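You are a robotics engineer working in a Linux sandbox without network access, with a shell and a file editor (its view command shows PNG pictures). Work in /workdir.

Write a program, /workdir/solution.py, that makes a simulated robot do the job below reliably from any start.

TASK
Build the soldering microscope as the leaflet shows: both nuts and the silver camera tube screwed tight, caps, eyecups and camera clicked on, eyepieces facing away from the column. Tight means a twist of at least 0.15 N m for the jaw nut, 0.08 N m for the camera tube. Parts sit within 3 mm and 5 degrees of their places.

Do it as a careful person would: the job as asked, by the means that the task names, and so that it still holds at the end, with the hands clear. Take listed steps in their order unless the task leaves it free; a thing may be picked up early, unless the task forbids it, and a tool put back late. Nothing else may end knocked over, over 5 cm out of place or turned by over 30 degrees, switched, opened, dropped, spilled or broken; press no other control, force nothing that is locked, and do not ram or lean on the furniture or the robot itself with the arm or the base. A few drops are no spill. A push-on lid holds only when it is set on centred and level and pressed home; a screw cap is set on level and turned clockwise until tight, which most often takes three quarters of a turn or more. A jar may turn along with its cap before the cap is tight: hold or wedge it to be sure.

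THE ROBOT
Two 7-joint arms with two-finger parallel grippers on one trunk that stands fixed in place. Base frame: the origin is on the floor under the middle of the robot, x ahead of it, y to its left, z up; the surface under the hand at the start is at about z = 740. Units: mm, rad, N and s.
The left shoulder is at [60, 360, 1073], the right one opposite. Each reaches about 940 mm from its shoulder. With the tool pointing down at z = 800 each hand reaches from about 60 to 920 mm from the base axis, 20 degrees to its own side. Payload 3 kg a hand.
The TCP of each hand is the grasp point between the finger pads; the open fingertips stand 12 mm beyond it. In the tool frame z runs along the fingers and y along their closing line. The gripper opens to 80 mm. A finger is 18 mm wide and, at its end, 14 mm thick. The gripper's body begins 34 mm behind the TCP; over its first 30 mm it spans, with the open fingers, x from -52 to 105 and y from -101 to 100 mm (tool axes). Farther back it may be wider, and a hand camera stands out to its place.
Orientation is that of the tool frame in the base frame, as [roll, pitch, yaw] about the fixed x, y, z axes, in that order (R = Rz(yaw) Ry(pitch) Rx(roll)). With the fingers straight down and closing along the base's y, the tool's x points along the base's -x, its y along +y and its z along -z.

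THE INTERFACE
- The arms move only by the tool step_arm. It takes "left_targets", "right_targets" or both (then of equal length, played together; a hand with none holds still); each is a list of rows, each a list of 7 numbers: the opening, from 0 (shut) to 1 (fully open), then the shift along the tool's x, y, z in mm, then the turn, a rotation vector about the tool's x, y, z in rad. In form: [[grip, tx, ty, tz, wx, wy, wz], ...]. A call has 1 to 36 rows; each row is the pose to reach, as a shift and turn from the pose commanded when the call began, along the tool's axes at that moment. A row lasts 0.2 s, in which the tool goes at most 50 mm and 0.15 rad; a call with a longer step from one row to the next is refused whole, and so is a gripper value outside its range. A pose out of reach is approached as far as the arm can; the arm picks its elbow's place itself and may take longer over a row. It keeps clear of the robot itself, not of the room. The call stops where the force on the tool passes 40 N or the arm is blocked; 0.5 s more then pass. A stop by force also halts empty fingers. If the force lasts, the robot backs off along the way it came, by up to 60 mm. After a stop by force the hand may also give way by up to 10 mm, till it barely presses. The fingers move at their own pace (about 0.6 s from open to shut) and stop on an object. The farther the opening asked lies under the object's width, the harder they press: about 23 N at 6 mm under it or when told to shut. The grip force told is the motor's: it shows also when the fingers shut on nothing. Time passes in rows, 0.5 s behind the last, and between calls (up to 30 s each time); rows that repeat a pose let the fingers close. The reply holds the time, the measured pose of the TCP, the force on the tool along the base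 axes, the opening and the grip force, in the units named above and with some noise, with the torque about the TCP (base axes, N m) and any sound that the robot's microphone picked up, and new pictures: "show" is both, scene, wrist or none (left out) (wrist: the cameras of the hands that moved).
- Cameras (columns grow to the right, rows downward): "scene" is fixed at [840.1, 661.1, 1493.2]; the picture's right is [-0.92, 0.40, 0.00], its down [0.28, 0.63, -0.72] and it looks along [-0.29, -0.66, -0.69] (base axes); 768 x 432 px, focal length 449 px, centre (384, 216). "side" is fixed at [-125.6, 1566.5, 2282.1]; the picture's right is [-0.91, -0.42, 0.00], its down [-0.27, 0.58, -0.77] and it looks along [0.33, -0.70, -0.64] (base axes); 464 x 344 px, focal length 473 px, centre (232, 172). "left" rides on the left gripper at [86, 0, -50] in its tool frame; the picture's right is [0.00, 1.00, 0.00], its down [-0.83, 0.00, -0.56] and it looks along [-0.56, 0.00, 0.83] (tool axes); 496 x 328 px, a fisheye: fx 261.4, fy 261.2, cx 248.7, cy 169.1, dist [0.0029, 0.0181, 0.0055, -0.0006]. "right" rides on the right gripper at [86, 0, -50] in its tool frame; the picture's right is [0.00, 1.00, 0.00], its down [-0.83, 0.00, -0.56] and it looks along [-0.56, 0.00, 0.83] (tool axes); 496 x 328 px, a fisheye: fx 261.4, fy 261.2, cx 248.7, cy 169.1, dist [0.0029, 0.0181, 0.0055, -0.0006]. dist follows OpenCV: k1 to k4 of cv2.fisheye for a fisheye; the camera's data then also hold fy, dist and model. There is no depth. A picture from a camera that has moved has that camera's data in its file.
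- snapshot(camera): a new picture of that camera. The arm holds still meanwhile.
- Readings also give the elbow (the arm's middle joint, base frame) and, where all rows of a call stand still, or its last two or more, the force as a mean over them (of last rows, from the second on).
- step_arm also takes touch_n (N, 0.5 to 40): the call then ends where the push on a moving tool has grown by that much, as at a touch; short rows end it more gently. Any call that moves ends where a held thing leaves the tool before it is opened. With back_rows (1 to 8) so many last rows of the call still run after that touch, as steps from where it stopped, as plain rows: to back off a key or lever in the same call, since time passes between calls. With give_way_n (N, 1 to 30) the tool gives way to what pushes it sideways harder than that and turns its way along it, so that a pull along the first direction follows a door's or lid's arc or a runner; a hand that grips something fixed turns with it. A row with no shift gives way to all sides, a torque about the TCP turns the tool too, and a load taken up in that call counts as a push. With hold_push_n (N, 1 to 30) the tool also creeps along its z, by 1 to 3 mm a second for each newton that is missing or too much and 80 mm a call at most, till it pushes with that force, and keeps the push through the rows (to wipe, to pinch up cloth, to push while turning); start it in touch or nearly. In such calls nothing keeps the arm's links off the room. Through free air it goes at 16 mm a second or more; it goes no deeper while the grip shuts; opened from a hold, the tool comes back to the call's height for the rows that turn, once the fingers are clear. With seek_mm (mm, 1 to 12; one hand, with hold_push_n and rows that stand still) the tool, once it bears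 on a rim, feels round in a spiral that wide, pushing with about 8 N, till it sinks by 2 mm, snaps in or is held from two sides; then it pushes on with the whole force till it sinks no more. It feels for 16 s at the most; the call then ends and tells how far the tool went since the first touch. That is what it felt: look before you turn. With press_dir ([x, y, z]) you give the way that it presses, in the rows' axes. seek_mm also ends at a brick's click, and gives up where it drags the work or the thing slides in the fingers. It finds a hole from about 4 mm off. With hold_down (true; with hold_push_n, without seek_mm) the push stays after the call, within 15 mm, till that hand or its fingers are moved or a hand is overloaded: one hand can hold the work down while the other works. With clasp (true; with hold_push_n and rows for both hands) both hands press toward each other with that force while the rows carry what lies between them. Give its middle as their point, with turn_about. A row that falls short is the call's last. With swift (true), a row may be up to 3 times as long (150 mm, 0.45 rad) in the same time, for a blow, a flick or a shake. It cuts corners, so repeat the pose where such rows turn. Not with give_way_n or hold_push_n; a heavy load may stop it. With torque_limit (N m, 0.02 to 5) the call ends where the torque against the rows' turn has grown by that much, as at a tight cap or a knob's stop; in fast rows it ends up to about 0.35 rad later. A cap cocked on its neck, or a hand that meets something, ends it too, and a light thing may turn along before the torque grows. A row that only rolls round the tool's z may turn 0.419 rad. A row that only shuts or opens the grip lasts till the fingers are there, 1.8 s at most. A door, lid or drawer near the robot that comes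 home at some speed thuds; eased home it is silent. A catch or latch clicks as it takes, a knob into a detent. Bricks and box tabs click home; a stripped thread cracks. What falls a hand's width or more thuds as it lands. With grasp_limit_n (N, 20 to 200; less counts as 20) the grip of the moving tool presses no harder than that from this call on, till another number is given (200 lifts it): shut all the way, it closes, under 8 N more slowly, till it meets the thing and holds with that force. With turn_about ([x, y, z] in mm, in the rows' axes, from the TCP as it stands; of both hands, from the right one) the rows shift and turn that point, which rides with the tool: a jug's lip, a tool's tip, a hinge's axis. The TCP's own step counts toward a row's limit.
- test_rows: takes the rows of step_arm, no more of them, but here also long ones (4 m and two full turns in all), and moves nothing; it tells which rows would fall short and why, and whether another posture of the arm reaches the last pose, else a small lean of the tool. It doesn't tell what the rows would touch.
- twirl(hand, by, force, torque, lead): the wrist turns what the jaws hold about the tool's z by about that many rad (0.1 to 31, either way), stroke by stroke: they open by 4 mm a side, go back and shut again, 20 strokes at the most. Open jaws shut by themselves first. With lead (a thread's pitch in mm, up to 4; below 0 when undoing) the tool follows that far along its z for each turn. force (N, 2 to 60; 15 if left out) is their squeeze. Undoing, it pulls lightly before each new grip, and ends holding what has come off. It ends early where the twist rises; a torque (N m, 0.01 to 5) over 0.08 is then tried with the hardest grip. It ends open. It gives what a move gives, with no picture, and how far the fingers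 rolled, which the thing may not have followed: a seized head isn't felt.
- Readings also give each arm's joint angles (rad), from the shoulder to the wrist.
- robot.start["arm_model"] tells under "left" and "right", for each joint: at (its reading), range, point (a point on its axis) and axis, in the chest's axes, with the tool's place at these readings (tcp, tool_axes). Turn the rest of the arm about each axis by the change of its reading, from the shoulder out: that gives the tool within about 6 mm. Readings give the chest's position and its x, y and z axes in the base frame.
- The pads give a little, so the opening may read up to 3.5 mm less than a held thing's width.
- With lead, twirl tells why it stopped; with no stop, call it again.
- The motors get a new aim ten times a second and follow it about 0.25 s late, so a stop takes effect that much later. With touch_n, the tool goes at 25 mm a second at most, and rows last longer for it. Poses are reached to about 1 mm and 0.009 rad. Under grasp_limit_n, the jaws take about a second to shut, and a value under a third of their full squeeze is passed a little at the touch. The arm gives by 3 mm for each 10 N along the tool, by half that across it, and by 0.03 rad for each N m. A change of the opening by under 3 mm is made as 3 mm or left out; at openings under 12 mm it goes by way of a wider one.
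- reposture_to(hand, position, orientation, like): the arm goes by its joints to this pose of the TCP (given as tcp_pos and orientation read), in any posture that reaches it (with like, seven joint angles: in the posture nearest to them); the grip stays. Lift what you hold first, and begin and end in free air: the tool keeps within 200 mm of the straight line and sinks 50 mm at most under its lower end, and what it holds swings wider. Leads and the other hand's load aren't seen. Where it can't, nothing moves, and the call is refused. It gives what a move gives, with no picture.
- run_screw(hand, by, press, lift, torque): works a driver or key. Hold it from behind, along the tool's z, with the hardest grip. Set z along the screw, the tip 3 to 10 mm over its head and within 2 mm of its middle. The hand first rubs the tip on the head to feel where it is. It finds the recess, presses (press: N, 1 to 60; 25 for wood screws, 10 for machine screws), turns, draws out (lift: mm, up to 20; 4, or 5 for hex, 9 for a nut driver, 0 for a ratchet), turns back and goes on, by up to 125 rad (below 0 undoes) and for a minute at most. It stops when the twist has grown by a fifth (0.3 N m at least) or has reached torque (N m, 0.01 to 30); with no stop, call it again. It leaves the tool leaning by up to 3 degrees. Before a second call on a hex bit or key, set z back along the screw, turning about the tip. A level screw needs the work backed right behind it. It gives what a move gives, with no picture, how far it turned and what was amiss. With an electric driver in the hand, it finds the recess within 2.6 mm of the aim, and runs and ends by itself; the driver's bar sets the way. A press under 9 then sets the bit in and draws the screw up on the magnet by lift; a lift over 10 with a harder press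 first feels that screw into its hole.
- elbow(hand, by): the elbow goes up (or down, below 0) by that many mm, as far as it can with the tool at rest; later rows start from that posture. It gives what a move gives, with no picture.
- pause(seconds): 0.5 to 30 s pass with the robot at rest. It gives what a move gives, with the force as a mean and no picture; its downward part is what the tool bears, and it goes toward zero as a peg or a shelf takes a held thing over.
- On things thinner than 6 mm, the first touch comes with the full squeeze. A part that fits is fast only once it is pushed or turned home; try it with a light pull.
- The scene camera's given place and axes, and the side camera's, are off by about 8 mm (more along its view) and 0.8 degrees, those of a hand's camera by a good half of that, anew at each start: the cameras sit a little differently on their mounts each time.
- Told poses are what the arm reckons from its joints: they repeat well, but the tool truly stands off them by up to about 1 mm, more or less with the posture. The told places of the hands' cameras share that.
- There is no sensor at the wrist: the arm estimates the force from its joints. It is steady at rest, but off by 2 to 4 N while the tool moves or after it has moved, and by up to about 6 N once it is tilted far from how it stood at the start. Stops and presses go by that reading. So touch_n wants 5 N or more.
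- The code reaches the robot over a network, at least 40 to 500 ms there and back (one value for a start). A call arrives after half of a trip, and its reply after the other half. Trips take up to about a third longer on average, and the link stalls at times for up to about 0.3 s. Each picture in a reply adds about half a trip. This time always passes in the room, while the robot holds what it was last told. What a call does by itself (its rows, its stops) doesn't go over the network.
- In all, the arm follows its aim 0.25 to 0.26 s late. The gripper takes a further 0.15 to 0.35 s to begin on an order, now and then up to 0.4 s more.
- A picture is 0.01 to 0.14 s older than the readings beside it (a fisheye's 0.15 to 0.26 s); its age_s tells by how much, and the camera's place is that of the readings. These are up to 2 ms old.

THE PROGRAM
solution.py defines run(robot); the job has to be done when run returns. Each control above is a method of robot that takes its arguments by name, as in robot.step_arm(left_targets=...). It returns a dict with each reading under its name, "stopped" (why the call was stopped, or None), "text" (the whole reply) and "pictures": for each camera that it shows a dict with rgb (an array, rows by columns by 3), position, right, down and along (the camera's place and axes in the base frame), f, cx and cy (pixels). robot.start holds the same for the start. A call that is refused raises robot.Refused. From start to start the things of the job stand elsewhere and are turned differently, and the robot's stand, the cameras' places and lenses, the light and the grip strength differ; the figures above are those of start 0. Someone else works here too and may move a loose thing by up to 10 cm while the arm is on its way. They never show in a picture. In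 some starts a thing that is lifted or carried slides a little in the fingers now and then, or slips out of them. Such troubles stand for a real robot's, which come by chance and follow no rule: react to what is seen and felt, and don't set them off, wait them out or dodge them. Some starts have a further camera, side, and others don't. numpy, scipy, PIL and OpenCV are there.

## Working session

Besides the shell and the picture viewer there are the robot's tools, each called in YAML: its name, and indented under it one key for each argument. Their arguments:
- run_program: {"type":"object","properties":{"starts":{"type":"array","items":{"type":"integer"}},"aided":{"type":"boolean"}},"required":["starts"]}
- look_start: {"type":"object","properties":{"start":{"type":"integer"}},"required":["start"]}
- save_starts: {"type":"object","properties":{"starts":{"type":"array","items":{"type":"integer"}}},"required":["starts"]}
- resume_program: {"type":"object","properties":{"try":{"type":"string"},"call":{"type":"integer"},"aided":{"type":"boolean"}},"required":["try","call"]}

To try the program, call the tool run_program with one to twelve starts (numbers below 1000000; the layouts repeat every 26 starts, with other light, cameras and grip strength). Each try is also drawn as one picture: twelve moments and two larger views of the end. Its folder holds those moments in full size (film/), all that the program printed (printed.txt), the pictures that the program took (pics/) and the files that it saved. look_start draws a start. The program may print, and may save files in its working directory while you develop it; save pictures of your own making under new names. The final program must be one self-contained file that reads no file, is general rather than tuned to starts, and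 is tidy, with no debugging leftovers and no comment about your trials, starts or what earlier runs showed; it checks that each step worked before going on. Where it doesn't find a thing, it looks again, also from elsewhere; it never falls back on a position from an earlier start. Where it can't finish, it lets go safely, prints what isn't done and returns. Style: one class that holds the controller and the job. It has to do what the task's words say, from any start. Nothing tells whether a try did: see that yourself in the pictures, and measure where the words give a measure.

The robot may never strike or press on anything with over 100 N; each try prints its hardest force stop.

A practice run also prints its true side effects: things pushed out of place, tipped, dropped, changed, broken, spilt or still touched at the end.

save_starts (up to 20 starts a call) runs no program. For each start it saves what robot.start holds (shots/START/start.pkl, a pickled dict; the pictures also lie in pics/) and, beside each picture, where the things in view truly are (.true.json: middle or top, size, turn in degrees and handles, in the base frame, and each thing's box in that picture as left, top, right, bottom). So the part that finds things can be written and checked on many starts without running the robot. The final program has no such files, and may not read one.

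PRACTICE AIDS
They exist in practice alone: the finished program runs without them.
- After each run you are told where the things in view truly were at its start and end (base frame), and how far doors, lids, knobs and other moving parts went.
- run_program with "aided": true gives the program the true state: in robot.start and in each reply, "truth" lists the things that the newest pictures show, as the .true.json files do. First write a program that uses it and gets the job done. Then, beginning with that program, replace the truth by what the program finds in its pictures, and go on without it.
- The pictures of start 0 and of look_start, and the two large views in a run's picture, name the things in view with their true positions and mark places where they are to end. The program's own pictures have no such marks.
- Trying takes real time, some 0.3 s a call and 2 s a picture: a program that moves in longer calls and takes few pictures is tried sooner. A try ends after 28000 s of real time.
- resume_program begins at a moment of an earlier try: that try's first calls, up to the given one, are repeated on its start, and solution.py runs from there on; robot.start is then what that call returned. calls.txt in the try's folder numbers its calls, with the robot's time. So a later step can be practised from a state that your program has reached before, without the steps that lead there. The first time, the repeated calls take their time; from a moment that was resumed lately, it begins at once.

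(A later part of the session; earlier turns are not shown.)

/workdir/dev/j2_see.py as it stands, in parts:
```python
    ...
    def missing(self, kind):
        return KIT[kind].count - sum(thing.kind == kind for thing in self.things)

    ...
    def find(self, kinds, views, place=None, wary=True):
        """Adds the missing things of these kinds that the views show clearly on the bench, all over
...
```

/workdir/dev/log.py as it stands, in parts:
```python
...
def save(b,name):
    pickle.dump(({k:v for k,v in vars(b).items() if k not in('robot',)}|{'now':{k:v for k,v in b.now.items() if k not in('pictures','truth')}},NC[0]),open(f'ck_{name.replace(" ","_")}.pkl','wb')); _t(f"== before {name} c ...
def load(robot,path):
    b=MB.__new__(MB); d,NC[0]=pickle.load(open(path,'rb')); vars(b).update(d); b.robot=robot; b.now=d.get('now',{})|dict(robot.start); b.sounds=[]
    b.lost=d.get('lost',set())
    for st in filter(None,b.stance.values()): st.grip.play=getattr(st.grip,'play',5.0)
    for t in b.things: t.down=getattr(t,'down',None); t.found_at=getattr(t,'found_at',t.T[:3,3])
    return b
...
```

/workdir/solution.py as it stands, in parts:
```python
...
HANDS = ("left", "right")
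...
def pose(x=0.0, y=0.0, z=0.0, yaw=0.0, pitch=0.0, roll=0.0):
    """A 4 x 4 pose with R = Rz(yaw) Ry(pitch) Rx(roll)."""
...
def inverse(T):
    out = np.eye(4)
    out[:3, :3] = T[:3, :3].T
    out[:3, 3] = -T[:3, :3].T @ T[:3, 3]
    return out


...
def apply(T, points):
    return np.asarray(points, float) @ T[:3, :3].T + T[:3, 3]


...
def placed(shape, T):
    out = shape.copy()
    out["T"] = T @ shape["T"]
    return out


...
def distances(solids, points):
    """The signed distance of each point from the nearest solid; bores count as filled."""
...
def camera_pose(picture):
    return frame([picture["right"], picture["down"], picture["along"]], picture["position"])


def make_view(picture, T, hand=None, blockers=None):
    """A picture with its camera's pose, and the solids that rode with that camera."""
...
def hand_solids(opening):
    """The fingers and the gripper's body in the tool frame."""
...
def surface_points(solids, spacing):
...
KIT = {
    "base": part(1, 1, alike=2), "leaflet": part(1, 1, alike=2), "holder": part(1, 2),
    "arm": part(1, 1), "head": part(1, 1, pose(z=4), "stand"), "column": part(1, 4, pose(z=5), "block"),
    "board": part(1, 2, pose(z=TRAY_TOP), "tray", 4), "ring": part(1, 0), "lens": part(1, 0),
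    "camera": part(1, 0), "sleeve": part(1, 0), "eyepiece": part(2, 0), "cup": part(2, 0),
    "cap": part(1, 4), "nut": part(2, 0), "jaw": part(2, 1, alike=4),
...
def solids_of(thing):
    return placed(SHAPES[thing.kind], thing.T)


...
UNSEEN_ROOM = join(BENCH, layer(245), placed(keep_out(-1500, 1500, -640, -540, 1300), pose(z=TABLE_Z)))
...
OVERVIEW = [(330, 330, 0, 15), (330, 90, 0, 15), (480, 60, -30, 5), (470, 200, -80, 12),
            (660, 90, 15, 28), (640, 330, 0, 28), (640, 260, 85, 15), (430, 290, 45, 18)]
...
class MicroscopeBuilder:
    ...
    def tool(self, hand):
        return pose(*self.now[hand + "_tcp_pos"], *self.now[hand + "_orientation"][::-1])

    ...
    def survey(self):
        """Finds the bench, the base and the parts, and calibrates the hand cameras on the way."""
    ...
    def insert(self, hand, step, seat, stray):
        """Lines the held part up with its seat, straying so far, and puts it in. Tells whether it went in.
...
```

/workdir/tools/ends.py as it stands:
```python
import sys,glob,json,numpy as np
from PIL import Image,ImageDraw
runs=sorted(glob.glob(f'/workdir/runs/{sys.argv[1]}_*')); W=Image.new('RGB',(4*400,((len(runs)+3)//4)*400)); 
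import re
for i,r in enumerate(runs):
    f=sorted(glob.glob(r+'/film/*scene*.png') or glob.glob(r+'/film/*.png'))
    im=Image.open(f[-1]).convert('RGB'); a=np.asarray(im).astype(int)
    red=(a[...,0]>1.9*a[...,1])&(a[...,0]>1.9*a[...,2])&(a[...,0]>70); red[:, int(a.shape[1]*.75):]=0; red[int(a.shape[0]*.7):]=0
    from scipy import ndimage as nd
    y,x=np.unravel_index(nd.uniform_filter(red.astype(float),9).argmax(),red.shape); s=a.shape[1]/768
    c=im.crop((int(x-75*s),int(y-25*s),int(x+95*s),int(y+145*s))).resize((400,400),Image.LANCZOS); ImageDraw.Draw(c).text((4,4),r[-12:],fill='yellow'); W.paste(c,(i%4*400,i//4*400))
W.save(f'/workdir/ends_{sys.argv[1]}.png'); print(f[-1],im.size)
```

```bash
cd /workdir; for d in runs/060_*; do echo $d $(stat -c %y $d/film.png | cut -c12-19) $(ls $d/pics | head -1 | xargs -I{} stat -c %y $d/pics/{} | cut -c12-19); done; grep -n "is not found" -B32 -A6 solution.py | head -120
```

```text
runs/060_start219 00:00:00 00:00:00
runs/060_start220 00:00:00 00:00:00
runs/060_start221 00:00:00 00:00:00
runs/060_start222 00:00:00 00:00:00
runs/060_start223 00:00:00 00:00:00
runs/060_start224 00:00:00 00:00:00
runs/060_start225 00:00:00 00:00:00
runs/060_start226 00:00:00 00:00:00
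runs/060_start227 00:00:00 00:00:00
runs/060_start228 00:00:00 00:00:00
1553-            self.mount[hand] = self.mount[hand] @ from_twist(errors[hand])
1554-        for view in views:
1555-            view.T = view.tool @ self.mount[view.hand]
1556-
1557-    def missing(self, kind):
1558-        return KIT[kind].count - sum(thing.kind == kind for thing in self.things)
1559-
1560-    def add(self, kind, T):
1561-        """A thing has a support once it is built on. One that only sits there has a way to be lifted,
1562-        and one that has fallen a direction that points down."""
1563-        thing = SimpleNamespace(kind=kind, T=T, found_at=T[:3, 3], support=None, lift=None, fast=False, down=None)
1564-        self.things.append(thing)
1565-        return thing
1566-
1567-    def forget(self, thing, place):
1568-        """Takes a thing for missing, and notes where to look for it: at that place and where it lay."""
1569-        self.things = [other for other in self.things if other is not thing]
1570-        self.hints[thing.kind] = [np.r_[spot[:2], TABLE_Z] for spot in (place, thing.found_at)]
1571-        self.lost.add(thing.kind)
1572-
1573-    def racks(self, kind):
1574-        return [thing for thing in self.things if thing.kind == KIT[kind].rack]
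1575-
1576-    def find_base(self, views):
1577-        """The base is found before the cameras are calibrated, so each trial fit calibrates them."""
1578-        trials = []
1579-        for T in likely_poses(SHAPES["base"], 1, views, self.bounds, {}, 3, self.room):
1580-            for yaw in (0, PI):
1581-                trials.append(guess(SHAPES["base"], T @ pose(yaw=yaw), level_doubt(6, 0.04, 0.7)))
1582-                fine_fit(trials[-1:], best_views(views, T[:3, 3], 8), BENCH, (4, 2, 1), calibrate=True)
1583-        best = max(trials, key=lambda item: item.support, default=None)
1584-        if best is None or best.support < FAINT:
1585:            raise RuntimeError("the base is not found")
1586-        return self.add("base", best.T)
1587-
1588-    def candidates(self, kind, way, views, bounds, maps, count, floor=0):
1589-        """Fits of a part that lies in a way at the likeliest places, each with the support for a
1590-        pose that looks alike."""
1591-        scene = self.scene(*self.racks(kind)) if way.rack else self.scene()
--
1644-            if (not self.missing(kind) or distances(solids, points).min() < (-7 if item.down else -4)
1645-                    or kind in self.lost and distances(solids, points.mean(0)) < 0):
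1646-                continue
1647-            close = place is not None and np.linalg.norm(spot - place) < 40
1648-            if item.support > CLEAR and (close or not wary or item.rival < 0.85 * item.support):
1649-                if kind in self.lost and hints[kind]:
1650-                    continue
1651-                self.things = others
1652-                sunk = depth_in_bench(item) if item.down else 0
1653-                self.add(kind, shifted(item.T, sunk * UP) @ item.way.rest).down = item.down
1654-                if item.way.rack:
1655-                    self.add(item.way.rack, item.T)
1656-            elif (item.support > (HINT if place is None else FAINT) and not close
1657-                  and all(np.linalg.norm(spot - hint) > 30 for hint in hints[kind])):
1658-                hints[kind].append(spot)
1659-        for kind in kinds:
1660-            self.hints[kind] = hints[kind][:3] + self.hints[kind]
1661-
1662-    def search(self, kind):
1663-        """Looks for the missing parts of a kind: where they may lie, and then all over the bench."""
1664-        visited, rounds = [], 0
1665-        for _ in range(16):
1666-            if not self.missing(kind):
1667-                self.hints[kind] = []
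1668-                return
1669-            self.hints[kind] = [hint for hint in self.hints[kind]
1670-                                if all(np.linalg.norm(hint - place) > 25 for place in visited)]
1671-            place = self.hints[kind].pop(0) if self.hints[kind] else None
1672-            visited, rounds = ([], rounds + 1) if place is None else ([*visited, place], rounds)
1673-            views = self.overview(40) if place is None else self.look_about(place)
1674-            if views:
1675-                self.find([kind], views, place, wary=rounds < 2)
1676:        raise LookupError(f"the {kind} is not found")
1677-
1678-    def account_for_parts(self):
1679-        for kinds in SEARCH_ORDER:
1680-            for kind in kinds:
1681-                self.search(kind)
1682-
```

View /workdir/runs/060_start226/film.png

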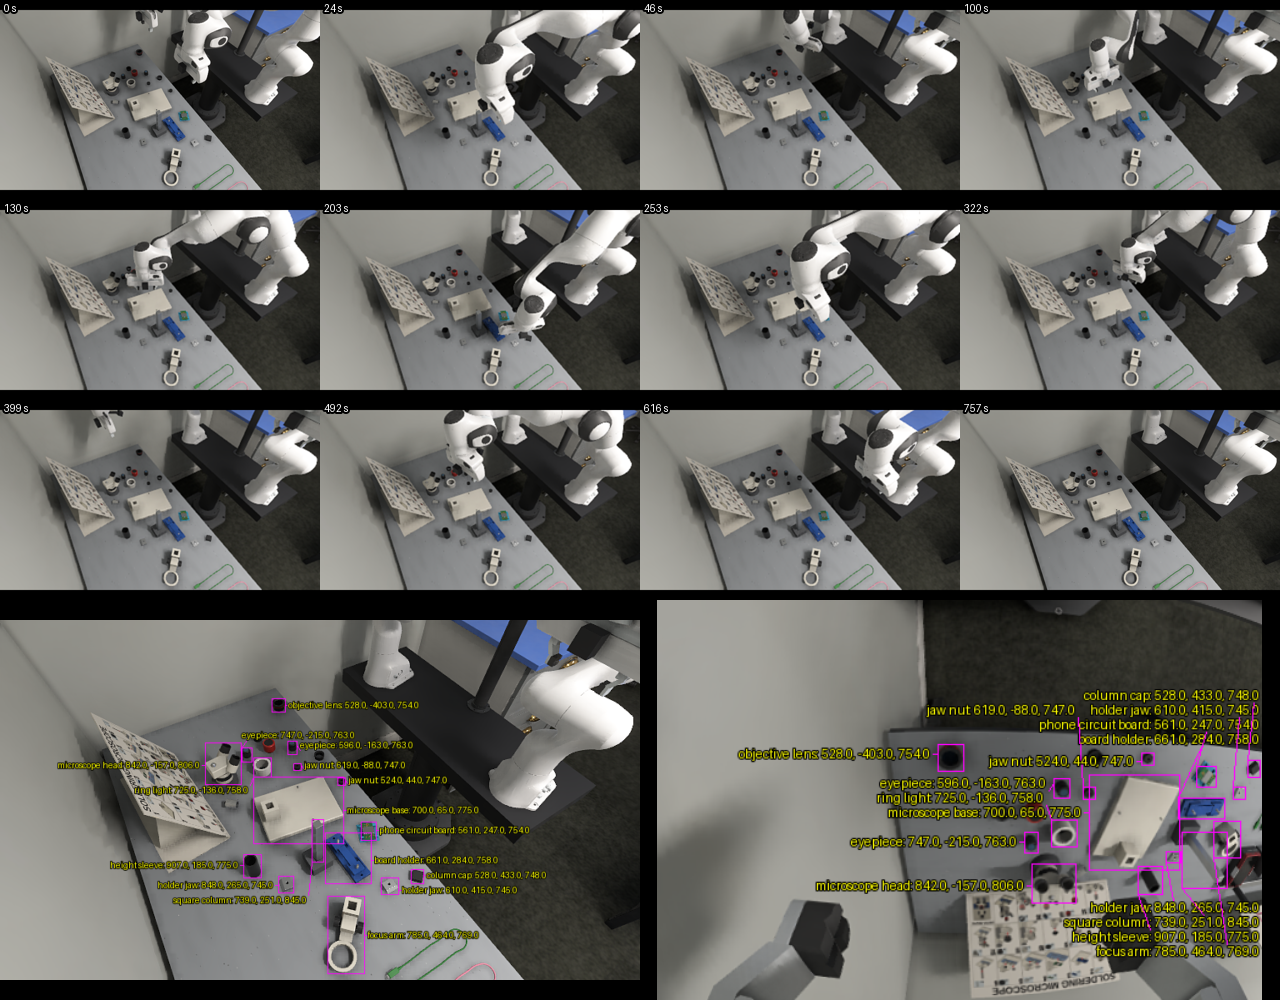

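View /workdir/runs/060_start223/film.png

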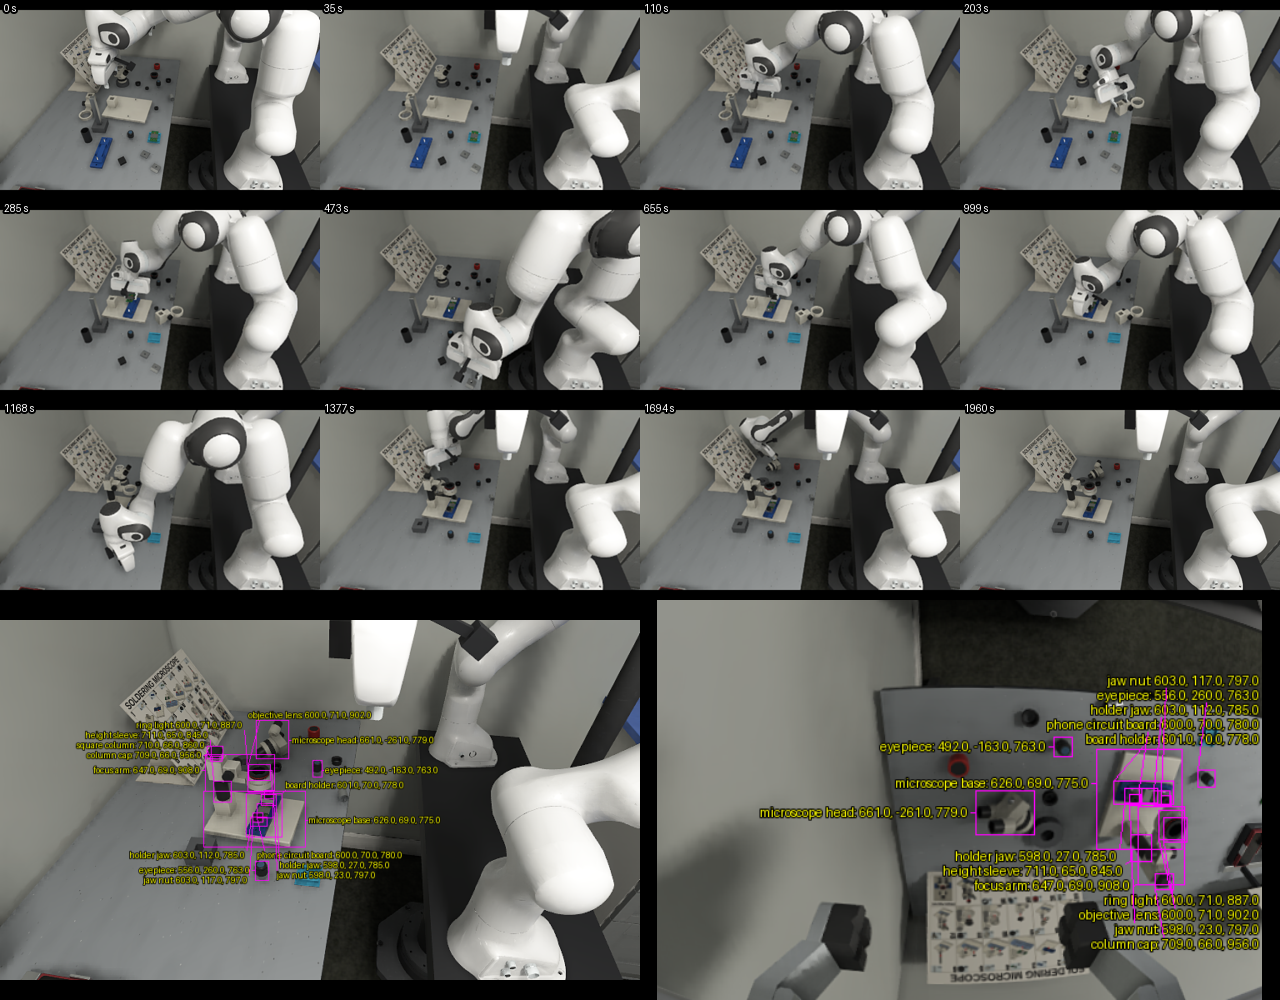

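```bash
cd /workdir; export OMP_NUM_THREADS=1 OPENBLAS_NUM_THREADS=1; python tools/ends.py 060; ls -t tools | head -30; sed -n 1588,1645p solution.py; grep -n "^SEARCH_ORDER" -A4 solution.py; ls runs/060_start226/pics | wc -l; tail -n 4 runs/060_start226/calls.txt | cut -c1-200
```

```text
/workdir/runs/060_start228/film/11_2097s.png (640, 400)
far.py
plan2.py
ends.py
mv.py
hold.py
nuts.py
tube.py
diag2.py
diag.py
mc.py
seek.py
falls.py
core.py
slides.py
mock.py
ins.py
feas.py
lost.py
rec.py
regauge.py
feas2.py
events.py
groups.py
tr.sh
moved.py
top.py
held.py
offs.py
mon.sh
ed.py
    def candidates(self, kind, way, views, bounds, maps, count, floor=0):
        """Fits of a part that lies in a way at the likeliest places, each with the support for a
        pose that looks alike."""
        scene = self.scene(*self.racks(kind)) if way.rack else self.scene()
        doubt = level_doubt(4, 0.1 if way.turns else 1e-4, *((1.5, 0.04) if way.down else ()))
        doubt = [4, 15, 0.5, 1e-4, 0.02, 0.02] if kind == "leaflet" else doubt
        for T in likely_poses(way.shape, way.turns, views, bounds, maps, count, scene, floor):
            near = best_views(views, T[:3, 3] + 10 * UP, 6)
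            poses = [T @ pose(yaw=2 * PI * k / way.alike) for k in range(max(1, way.alike // max(way.turns, 1)))]
            *rivals, best = sorted((fit(way.shape, turned, doubt, near, scene, turned) for turned in poses),
                                   key=lambda item: item.support)
            best.kind, best.way, best.down, best.views = kind, way, way.down, near
            best.rank, best.rival = best.support, rivals[-1].support if rivals else 0.0
            yield best

    def lost_candidates(self, kind, views, bounds, maps, wary):
        """Fits of a part that may have fallen over, off its rack, onto the base or against something."""
        items, scene = [], self.scene(*self.racks(kind))
        floors = (0, PLATE_TOP, TRAY_TOP) if kind == "board" else (0, PLATE_TOP)
        for down, floor in product([None, *FALLS[kind][0]], floors):
            items += self.candidates(kind, lie(kind, down), views, bounds, maps, 2 if floor else 4, floor)
        for item in items:
            halves = [placed(SHAPES[kind], item.way.rest), SHAPES[item.way.rack]] if item.way.rack else []
            for half, other in zip(halves, halves[::-1]):
                around = join(scene, placed(other, item.T))
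                if fit(half, item.T, level_doubt(1, 0.02), item.views, around).support < FAINT:
                    item.support = 0.0
        for item in sorted(items, key=lambda item: evidence(item) * credit(item, item.views, scene))[-3:]:
            if HINT < item.support < 0.55 and not item.way.rack:
                leaning = leaning_fit(item, item.views, self.scene())
                if evidence(leaning) > 1.2 * evidence(item):
                    item.T, item.support, item.seen = leaning.T, leaning.support, leaning.seen
                    item.down = item.down or FOOT
        for item in items:
            item.support *= credit(item, item.views, scene, 0.0 if wary else 0.8)
            item.rank, item.rival = item.support * item.seen ** 0.25, 1.0
        items.sort(key=lambda item: evidence(item) * (0.95 if item.down else 1))
        return [item for k, item in enumerate(items)
                if not any(np.linalg.norm(better.T[:2, 3] - item.T[:2, 3]) < 12 for better in items[k + 1:])]

    def find(self, kinds, views, place=None, wary=True):
        """Adds the missing things of these kinds that the views show clearly on the bench, all over
        it or round a place, and notes where others may lie. While wary, it takes a thing that
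        might lie in another way only from a close look."""
        bounds, maps, items, hints = np.array(self.bounds), {}, [], {kind: [] for kind in kinds}
        if place is not None:
            bounds = np.clip(np.repeat(place[:2], 2) + [-160, 160, -160, 160],
                             bounds[[0, 0, 2, 2]], bounds[[1, 1, 3, 3]] + [0, 0, 90, 90])
        for kind in filter(self.missing, kinds):
            items += (self.lost_candidates(kind, views, bounds, maps, wary) if kind in self.lost
                      else self.candidates(kind, lie(kind), views, bounds, maps, 4 + 3 * KIT[kind].count))
        for item in sorted(items, key=lambda item: -item.rank):
            kind, spot = item.kind, np.r_[item.T[:2, 3], TABLE_Z]
            others = [thing for thing in self.things if thing.kind != item.way.rack]
            points = apply(item.T, surface_points(item.shape[item.shape["drawn"]], 10))
            solids = join(*[solids_of(thing) for thing in others if thing.kind != "leaflet" or kind not in self.lost])
            if (not self.missing(kind) or distances(solids, points).min() < (-7 if item.down else -4)
                    or kind in self.lost and distances(solids, points.mean(0)) < 0):
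1050:SEARCH_ORDER = (("column", "head", "arm", "holder", "board"),
1051-                ("sleeve", "eyepiece", "ring", "camera", "lens", "cup", "cap", "nut"), ("jaw", "tube"))
1052-
1053-
1054-def bench_grid(bounds, cell):
278
302 747.2 s step_arm
303 749.8 s reposture_to
304 751.2 s step_arm
305 756.3 s reposture_to
```

View /workdir/ends_060.png

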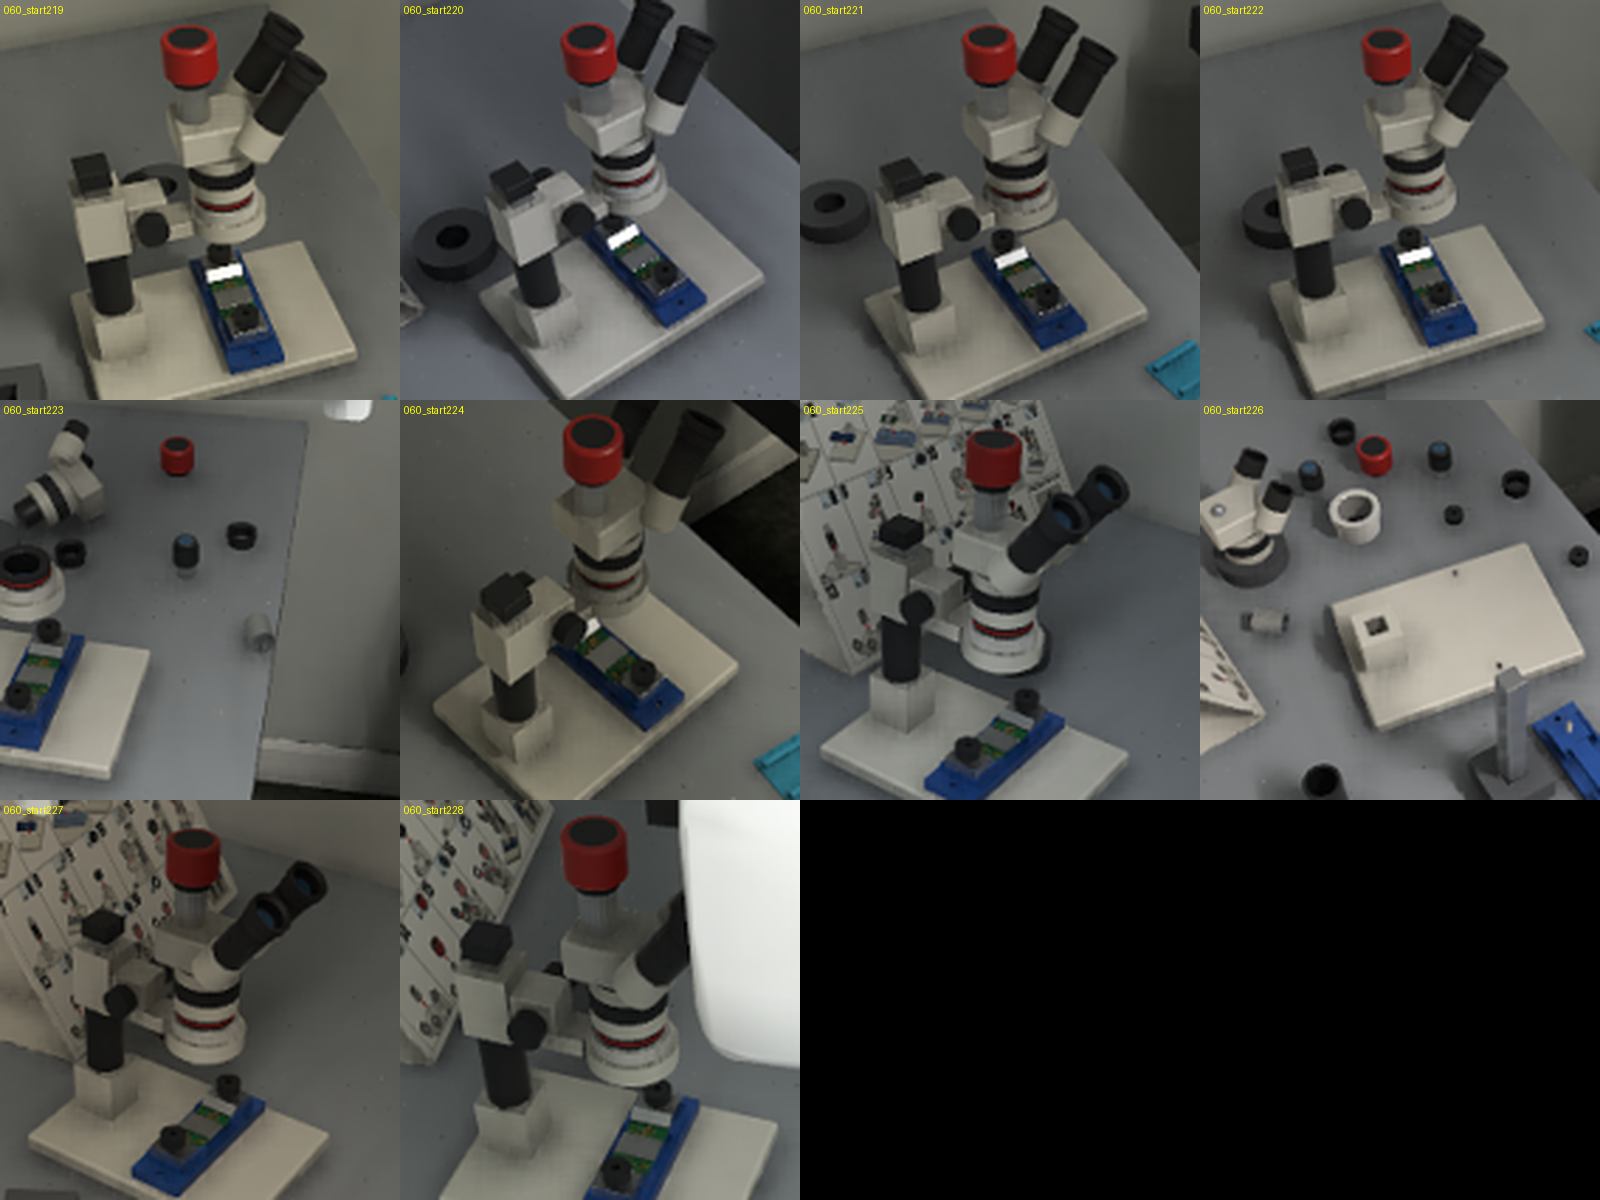

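```bash
cd /workdir; cat tools/tube.py | head -40; grep -n "def survey" -A32 solution.py; grep -n "def overview" -A22 solution.py; grep -n "def look(" -A16 solution.py; grep -n "^class View" -A22 solution.py; ls runs/060_start226/pics | head -30 | tr '\n' ' '; cat runs/060_start226/pics/$(ls runs/060_start226/pics | grep json | sed -n 8p) | tr -d ' \n' | cut -c1-600
```

```text
import glob,re,sys,numpy as np
for r in sorted(sum((glob.glob(f'/workdir/runs/{p}_*') for p in sys.argv[1:]),[])):
    L=open(r+'/trace.txt').read()
    if '== before tube' not in L: continue
    L=L.split('== before tube')[1].split('== before')[0].split('\n'); rows=[]; out=[]; left=None
    for l in L:
        m=re.search(r'p=\[([^\]]*)\] F=\[([^\]]*)\] Tz=(\S+)',l)
        if m: rows.append((np.array(m.group(1).split(),float),np.array(m.group(2).split(),float),float(m.group(3))))
        if l.startswith('* screw '): left=2*np.pi*float(l.split()[-1]); out.append(' '.join(l.split()[2:6])+':')
        if l.startswith('* stroke'):
            a=float(l.split()[2]); left-=a
            if left<1.4: out.append(f"{'.' if 'True' in l else 'S'}{rows[-2][1][1]-rows[-3][1][1]:.0f}/{rows[-2][0][1]-rows[-3][0][1]:.1f}")
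        if l.startswith('* SCREWED'): out.append('left '+l.split()[-1])
        if l.startswith('* head error'): out.append('e'+l.split()[-1])
    print(r[-12:],' '.join(out))
1683:    def survey(self):
1684-        """Finds the bench, the base and the parts, and calibrates the hand cameras on the way."""
1685-        views = self.overview(0 if self.bounds is None else 40)
1686-        corner = bench_corner(views)
1687-        x, y = corner[:2, 3]
1688-        self.bounds = (x + 8, x + 650, y + 15, y + 1110)
1689-        self.room, self.things = join(BENCH, placed(SURROUNDINGS, corner)), []
1690-        base = self.built["base"] = self.find_base(views)
1691-        self.calibrate(base, views)
1692-        self.find(SEARCH_ORDER[0], views)
1693-        self.find(["leaflet"], views, wary=False)
1694-        for hand in HANDS[::-1]:
1695-            for bearing, slant in CALIBRATION:
1696-                views += self.look_from(hand, apply(base.T, [10, 0, 25]),
1697-                                        bearing * self.arms[hand].side * DEG, slant * DEG, 200)
1698-        self.calibrate(base, views)
1699-        for kinds in SEARCH_ORDER:
1700-            self.find(kinds, views)
1701-
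1702-    # ------------------------------------------------------------ choosing a grasp
1703-
1704-    def stances(self, hand, grip, poses, way, scene, shape=join()):
1705-        """The cheapest of the part's poses for a hand with that grip, which comes and goes by a way.
1706-
1707-        The part's shape is given where it may itself be in the way of the open hand.
1708-        """
1709-        body, fingers = hand_points(opening_for(grip))
1710-        best = SimpleNamespace(cost=np.inf)
1711-        for T in poses:
1712-            tool = T @ grip.T
1713-            lowest = min(apply(tool, body)[:, 2].min(), apply(tool, fingers)[:, 2].min())
1714-            if tool[2, 2] > 0.3 or lowest < TABLE_Z or not len(arm_postures(self.arms[hand], tool, 0.1)):
1715-                continue
1528:    def overview(self, stray=0.0):
1529-        """Pictures from high up that cover the bench, from places that stray so far from the usual."""
1530-        views = []
1531-        for hand in HANDS:
1532-            side = self.arms[hand].side
1533-            for x, y, bearing, slant in OVERVIEW:
1534-                eye = np.r_[[x, y * side] + self.chance.uniform(-stray, stray, 2), 1130]
1535-                views += self.look_from(hand, eye, bearing * side * DEG, slant * DEG, 0)
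1536-        return views
1537-
1538-    def look_about(self, point):
1539-        """Close pictures of a place from several sides, or more aslant if it is far out."""
1540-        views, hands = [], sorted(HANDS, key=lambda hand: np.linalg.norm(self.arms[hand].point[0] - point))
1541-        for directions, hand in product(CLOSE_LOOKS, hands):
1542-            ahead = np.arctan2(*(point - self.arms[hand].point[0])[1::-1])
1543-            for turn, slant in directions if len(views) < 3 else ():
1544-                views += self.look_from(hand, point, ahead + turn, slant, 200)
1545-        return views
1546-
1547-    def calibrate(self, base, views):
1548-        """Corrects each camera's mount, and the views, by how the base plate looks in them."""
1549-        item = guess(SHAPES["base"], base.T, level_doubt(6, 0.04, 0.7))
1550-        errors = fine_fit([item], views, self.scene(base), (5, 3, 1.5, 0.9), calibrate=True)
1325:    def look(self, hand, goal=None):
1326-        """Moves there and takes a picture with that hand's camera."""
1327-        self.glide(hand, goal, rest=2, show="wrist")
1328-        picture = self.now["pictures"].get(hand) or self.call("snapshot", camera=hand)["pictures"][hand]
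1329-        tool = self.tool(hand)
1330-        view = make_view(picture, tool @ self.mount[hand], hand,
1331-                         placed(hand_solids(self.now[hand + "_grip_width"]), tool))
1332-        view.tool = tool
1333-        return view
1334-
1335-    # ------------------------------------------------------------ moves through the room
1336-
1337-    def scene(self, *without):
1338-        """The solids of the room and of all things that are not in a hand."""
1339-        skip = [*without, *self.held.values()]
1340-        return join(self.room, *[solids_of(t) for t in self.things if not any(t is s for s in skip)])
1341-
000_left.json 000_left.png 000_right.json 000_right.png 000_scene.json 000_scene.png 000_side.json 000_side.png 003_left.json 003_left.png 006_left.json 006_left.png 009_left.json 009_left.png 011_left.json 011_left.png 014_left.json 014_left.png 017_left.json 017_left.png 019_left.json 019_left.png 022_left.json 022_left.png 026_right.json 026_right.png 029_right.json 029_right.png 031_right.json 031_right.png {"position":[470.6,199.0,1129.8],"right":[0.9845,0.1754,0.0056],"down":[0.1705,-0.9636,0.2057],"along":[0.0415,-0.2017,-0.9786],"f":261.4,"cx":248.7,"cy":169.1,"fy":261.2,"dist":[0.0029,0.0181,0.0055,-0.0006],"model":"fisheye","age_s":0.2}
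```

```bash
cd /workdir; head -30 tools/lost.py; head -12 runs/060_start226/calls.txt; grep -n "def __init__(self, robot" -A26 solution.py
```

```text
exec(open('/workdir/tools/mock.py').read())
from PIL import Image
import re
def searches(run):
    """(kind, place, views) of each close search, and the builder at the end"""
    d=f'/workdir/runs/{run}'; b=from_ck(d+'/ck_end.pkl',False); R=pickle.load(open(d+'/rec.pkl','rb')); m0={}
    shows=[int(l.split()[0][1:]) for l in open(d+'/trace.txt') if l.startswith('  #') and "['show']" in l]
    files=sorted((f for f in glob.glob(d+'/pics/*.png') if f[-8:-4] in('left','ight') and '/000_' not in f),key=lambda f:int(f.split('/')[-1].split('_')[0])); F=dict(zip(shows,files)); assert len(shows)==len(files),(len(shows),len(files))
    def pic(n,h):
        f=F[n]; assert h in f; p=json.load(open(f[:-3]+'json')); p['rgb']=np.array(Image.open(f).convert('RGB')); return p
    for r in R:
        for v in r['views']:
            if r['who']=='pick' and v['hand'] not in m0: m0[v['hand']]=inverse(v['tool'])@camera_pose(pic(v['n'],v['hand']))
    out=[]; cur=None
    for l in open(d+'/trace.txt'):
        if l.startswith('* SEARCH'): cur=(np.array([float(x) for x in re.findall(r'-?\d+\.',l)]+[740]),[])
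        elif l.startswith('  cand') and cur: out.append((l.split()[1],*cur)); cur=None
        elif cur and "['show']" in l: cur[1].append((int(l.split()[0][1:]),'left' if l.split()[2]=='l' else 'right',float(l.split(' w=')[1].split()[0])))
    def views(L):
        V=[]
        for n,h,w in L:
            p=pic(n,h); tool=camera_pose(p)@inverse(m0[h]); v=make_view(p,tool@b.mount[h],h,placed(hand_solids(w),tool)); v.tool=tool; V.append(v)
        return V
    return b,out,views
1 2.2 s reposture_to
2 4.6 s reposture_to
3 6.8 s step_arm
4 8.7 s reposture_to
5 10.1 s step_arm
6 12.5 s reposture_to
7 14.0 s step_arm
8 16.1 s reposture_to
9 17.6 s step_arm
10 20.5 s reposture_to
11 21.9 s step_arm
12 24.0 s reposture_to
1261:    def __init__(self, robot):
1262-        self.robot = robot
1263-        self.now, self.sounds = dict(robot.start), []
1264-        self.arms, self.aim, self.opening, self.mount = {}, {}, {}, {}
1265-        for hand in HANDS:
1266-            arm = read_arm(robot.start["arm_model"][hand], robot.start["chest position"])
1267-            arm.pedestal = solid("unknown", 90, 600, 1170, pose(*arm.point[0][:2]))
1268-            arm.side = np.sign(arm.point[0][1])
1269-            self.arms[hand] = arm
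1270-            self.aim[hand] = self.tool(hand)
1271-            self.opening[hand] = FULLY_OPEN
1272-            self.mount[hand] = inverse(self.tool(hand)) @ camera_pose(robot.start["pictures"][hand])
1273-        self.held, self.stance = dict.fromkeys(HANDS), dict.fromkeys(HANDS)
1274-        self.things, self.built, self.hints, self.lost = [], {}, {kind: [] for kind in KIT}, set()
1275-        self.room, self.bounds, self.dropped = UNSEEN_ROOM, None, None
1276-        self.chance = np.random.default_rng(0)
1277-
1278-    # ------------------------------------------------------------ readings and plain moves
1279-
1280-    def call(self, control, **options):
1281-        try:
1282-            reply = getattr(self.robot, control)(**options)
1283-        except self.robot.Refused as refusal:
1284-            raise RuntimeError(f"{control} was refused: {refusal}") from refusal
1285-        self.now.update(reply)
1286-        self.sounds += [line for line in reply["text"].splitlines() if line.startswith("heard")]
1287-        return reply
```

```bash
cd /workdir; export OMP_NUM_THREADS=1 OPENBLAS_NUM_THREADS=1; cat > /tmp/o226.py <<'E'
import sys,glob,json,time; sys.path.insert(0,'/workdir')
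from solution import *
import solution as S
from PIL import Image
d='/workdir/runs/060_start226/pics/'
def pic(f):
    p=json.load(open(f[:-3]+'json')); p['rgb']=np.array(Image.open(f).convert('RGB')); return p
b=object.__new__(MicroscopeBuilder)
tools={'left':None}
calls=open('/workdir/runs/060_start226/calls.txt').read()
b.mount={}
M=pose(86,0,-50); M[:3,:3]=np.array([[0,1,0],[-.83,0,-.56],[-.56,0,.83]]).T; u,_,vt=np.linalg.svd(M[:3,:3]); M[:3,:3]=u@vt
for h in HANDS: b.mount[h]=M.copy()
b.held=dict.fromkeys(HANDS); b.things,b.built,b.hints,b.lost=[],{},{k:[] for k in KIT},set(); b.room,b.bounds=UNSEEN_ROOM,None
files=[f for f in sorted(glob.glob(d+'*.png')) if '/000_' not in f and f[-8:-4] in('left','ight')]
def view(f):
    h='left' if 'left' in f else 'right'; p=pic(f); tool=camera_pose(p)@inverse(M)
    v=make_view(p,tool@b.mount[h],h,placed(hand_solids(80),tool)); v.tool=tool; return v
q=list(files); n=2*len(OVERVIEW)
b.overview=lambda s=0:[view(q.pop(0)) for _ in range(n)]
b.arms={h:SimpleNamespace(side=1) for h in HANDS}
b.look_from=lambda *a:[view(q.pop(0))]
c0=b.candidates
def cands(kind,*a,**k):
    for it in c0(kind,*a,**k):
        if kind in('tube','leaflet'):
            pts=apply(it.T,surface_points(it.shape[it.shape['drawn']],10))
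            near=min(((distances(solids_of(t),pts).min(),t.kind) for t in b.things),default=None)
            print(kind,it.T[:3,3].round(),round(it.support,2),round(it.rival,2),near,flush=True)
        yield it
b.candidates=cands
t=time.time(); b.survey(); print(b.bounds,time.time()-t,[(t.kind,t.T[:2,3].round().tolist()) for t in b.things],b.hints['tube'])
print([(f[-13:-4],np.round(json.load(open(f[:-3]+'json'))['position']).astype(int).tolist()) for f in q[:22]])
E
timeout 150 python /tmp/o226.py
```

```text
leaflet [790. -47. 740.] 0.09 0.08 (np.float64(0.17510081294653013), 'head')
leaflet [626. -21. 740.] 0.1 0.09 (np.float64(3.347856094378316), 'head')
leaflet [ 941. -161.  741.] 0.5 0.1 (np.float64(44.70259155131326), 'stand')
leaflet [608. 194. 740.] 0.07 0.06 (np.float64(-3.732936811083036), 'base')
leaflet [639. 442. 740.] 0.1 0.08 (np.float64(-3.404882759421964), 'holder')
leaflet [846. 238. 740.] 0.1 0.04 (np.float64(-7.42645673952353), 'column')
leaflet [1022.  536.  740.] 0.18 0.04 (np.float64(1.1896146037056008), 'arm')
tube [607. 409. 740.] 0.28 0.22 (np.float64(37.19239174655705), 'holder')
tube [ 671. -256.  740.] 0.23 0.19 (np.float64(-1.2680391830945632), 'cup')
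tube [758. 385. 740.] 0.19 0.17 (np.float64(-7.2563582625336736), 'arm')
tube [ 742. -183.  740.] 0.18 0.15 (np.float64(-1.2115902829139173), 'ring')
tube [ 701. -218.  740.] 0.15 0.1 (np.float64(-6.4104368644909595), 'camera')
tube [646. 173. 740.] 0.09 0.07 (np.float64(-5.566481151689935), 'base')
tube [870. -55. 740.] 0.4 0.35 (np.float64(40.82162010572218), 'leaflet')
(np.float64(485.5), np.float64(1127.5), np.float64(-522.5), np.float64(572.5)) 63.56839203834534 [('base', [700.0, 64.0]), ('arm', [740.0, 419.0]), ('board', [561.0, 247.0]), ('tray', [561.0, 247.0]), ('column', [739.0, 251.0]), ('block', [739.0, 251.0]), ('holder', [660.0, 284.0]), ('head', [854.0, -157.0]), ('stand', [854.0, -157.0]), ('leaflet', [941.0, -161.0]), ('nut', [618.0, -88.0]), ('sleeve', [906.0, 184.0]), ('cap', [528.0, 433.0]), ('nut', [523.0, 44.0]), ('cup', [527.0, -93.0]), ('ring', [724.0, -137.0]), ('eyepiece', [595.0, -164.0]), ('eyepiece', [747.0, -216.0]), ('camera', [661.0, -216.0]), ('lens', [527.0, -403.0]), ('cup', [674.0, -290.0]), ('jaw', [609.0, 411.0]), ('jaw', [843.0, 265.0])] [array([870.05647864, -54.57023918, 740.        ]), array([607.36242686, 409.10172785, 740.        ]), array([ 670.77730173, -256.20335896,  740.        ])]
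[('/074_left', [480, 399, 894]), ('/076_left', [573, 322, 916]), ('/079_left', [556, 493, 915]), ('/081_left', [578, 410, 938]), ('/083_left', [479, 400, 893]), ('/086_left', [573, 324, 915]), ('089_right', [608, -171, 922]), ('092_right', [634, -260, 947]), ('094_right', [533, -277, 898]), ('096_right', [638, -356, 922]), ('/100_left', [301, 347, 1130]), ('/102_left', [332, 73, 1130]), ('/105_left', [479, 90, 1130]), ('/107_left', [505, 188, 1130]), ('/109_left', [666, 75, 1130]), ('/112_left', [648, 316, 1131]), ('/114_left', [632, 291, 1130]), ('/116_left', [409, 300, 1130]), ('120_right', [289, -302, 1139]), ('122_right', [346, -110, 1138]), ('124_right', [504, -97, 1140]), ('126_right', [453, -235, 1139])]
```

```bash
cd /workdir; export OMP_NUM_THREADS=1 OPENBLAS_NUM_THREADS=1; grep -n "def look_from" -A22 solution.py; grep -n "^CLOSE_LOOKS" -B2 -A3 solution.py; python - <<'E'
import glob,json,numpy as np
for f in sorted(glob.glob('/workdir/runs/060_start226/pics/*.json')):
    p=json.load(open(f)); e=np.array(p['position']); a=np.array(p['along']); t=np.array([870,-55,755])-e
    if np.linalg.norm(t)<330: print(f[-14:],e.round(),round(np.linalg.norm(t)),round(np.degrees(np.arccos(t@a/np.linalg.norm(t)))))
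E
```

```text
1514:    def look_from(self, hand, point, bearing, slant, distance):
1515-        """A picture of a point from the nearest clear place in that direction, if there is one."""
1516-        self.make_way(hand)
1517-        scene, points = join(self.obstacles(hand), self.unseen()), self.riding_points(hand)
1518-        back = -apply(pose(yaw=bearing, pitch=-slant), [0, 0, -1.0])
1519-        for further in range(0, 240, 30):
1520-            T = aimed_tool(self.mount[hand], point + back * (distance + further), bearing, slant)
1521-            if carried_clearance(points, T[None], join(scene, self.arms[hand].pedestal))[0] > 30:
1522-                cost, q = self.posture(hand, T, scene)
1523-                if cost < 2.5:
1524-                    self.travel(hand, T, q)
1525-                    return [self.look(hand)]
1526-        return []
1527-
1528-    def overview(self, stray=0.0):
1529-        """Pictures from high up that cover the bench, from places that stray so far from the usual."""
1530-        views = []
1531-        for hand in HANDS:
1532-            side = self.arms[hand].side
1533-            for x, y, bearing, slant in OVERVIEW:
1534-                eye = np.r_[[x, y * side] + self.chance.uniform(-stray, stray, 2), 1130]
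1535-                views += self.look_from(hand, eye, bearing * side * DEG, slant * DEG, 0)
1536-        return views
1240-
1241-# Turns from the way ahead and slants in rad for a close look at a place, and those to fall back on.
1242:CLOSE_LOOKS = [(-1.1, 0.5), (0, 0.15), (0, 0.7), (1.1, 0.5)], [(-0.6, 0.8), (0.6, 0.8), (0, 1.0)]
1243-
1244-HOVER = 70.0    # How far over a grasp the hand looks first.
1245-SEAT_HOVER, LOW_HOVER = 50.0, 27.0    # The same over a seat's mouth, and where there is little room.
048_right.json [708. -62. 932.] 241 52
/065_left.json [653. -37. 927.] 278 46
149_right.json [ 684. -148.  949.] 284 48
205_right.json [664. -94. 949.] 286 38
322_right.json [ 683. -123.  967.] 291 3
/326_left.json [702.  29. 962.] 280 2
331_right.json [676.  -7. 925.] 262 4
334_right.json [ 741. -234.  946.] 292 3
337_right.json [ 628. -144.  898.] 295 4
```

```bash
cd /workdir; export OMP_NUM_THREADS=1 OPENBLAS_NUM_THREADS=1; cat >> /tmp/o226.py <<'E'
print('CLOSE')
V=[view(f) for f in files if 322<=int(f.split('/')[-1][:3])<=337]
for v in V: pass
import pickle
pickle.dump((b.things,b.mount,b.room,b.bounds),open('/tmp/b226.pkl','wb'))
b.find(['tube'],V,np.array([870,-55,740.]),wary=False); print(len(V),b.missing('tube'))
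ims=[Image.open(f).convert('RGB') for f in files if 322<=int(f.split('/')[-1][:3])<=337]
W=Image.new('RGB',(496*3,328*2))
for i,m in enumerate(ims[:6]): W.paste(m,(496*(i%3),328*(i//3)))
W.save('/workdir/look226.png')
E
timeout 150 python /tmp/o226.py | sed -n '/CLOSE/,$p'; ls runs/060_start226/pics | grep png | tail -8 | tr '\n' ' '
```

```text
CLOSE
tube [ 763. -189.  740.] 0.06 0.06 (np.float64(-2.753417770939638), 'eyepiece')
tube [ 715. -196.  740.] 0.11 0.1 (np.float64(5.626788983200232), 'eyepiece')
tube [871. -55. 739.] 0.38 0.34 (np.float64(40.16913203305944), 'leaflet')
tube [716. -43. 740.] 0.1 0.06 (np.float64(0.40065347160403064), 'base')
tube [ 902. -138.  740.] 0.13 0.12 (np.float64(-11.500004929593361), 'stand')
tube [ 739. -182.  740.] 0.14 0.13 (np.float64(-0.5456785994192526), 'eyepiece')
tube [ 783. -172.  740.] 0.05 0.04 (np.float64(12.69478037828597), 'stand')
5 0
326_left.png 331_right.png 334_right.png 337_right.png 341_left.png 343_left.png 345_left.png 347_left.png 
```

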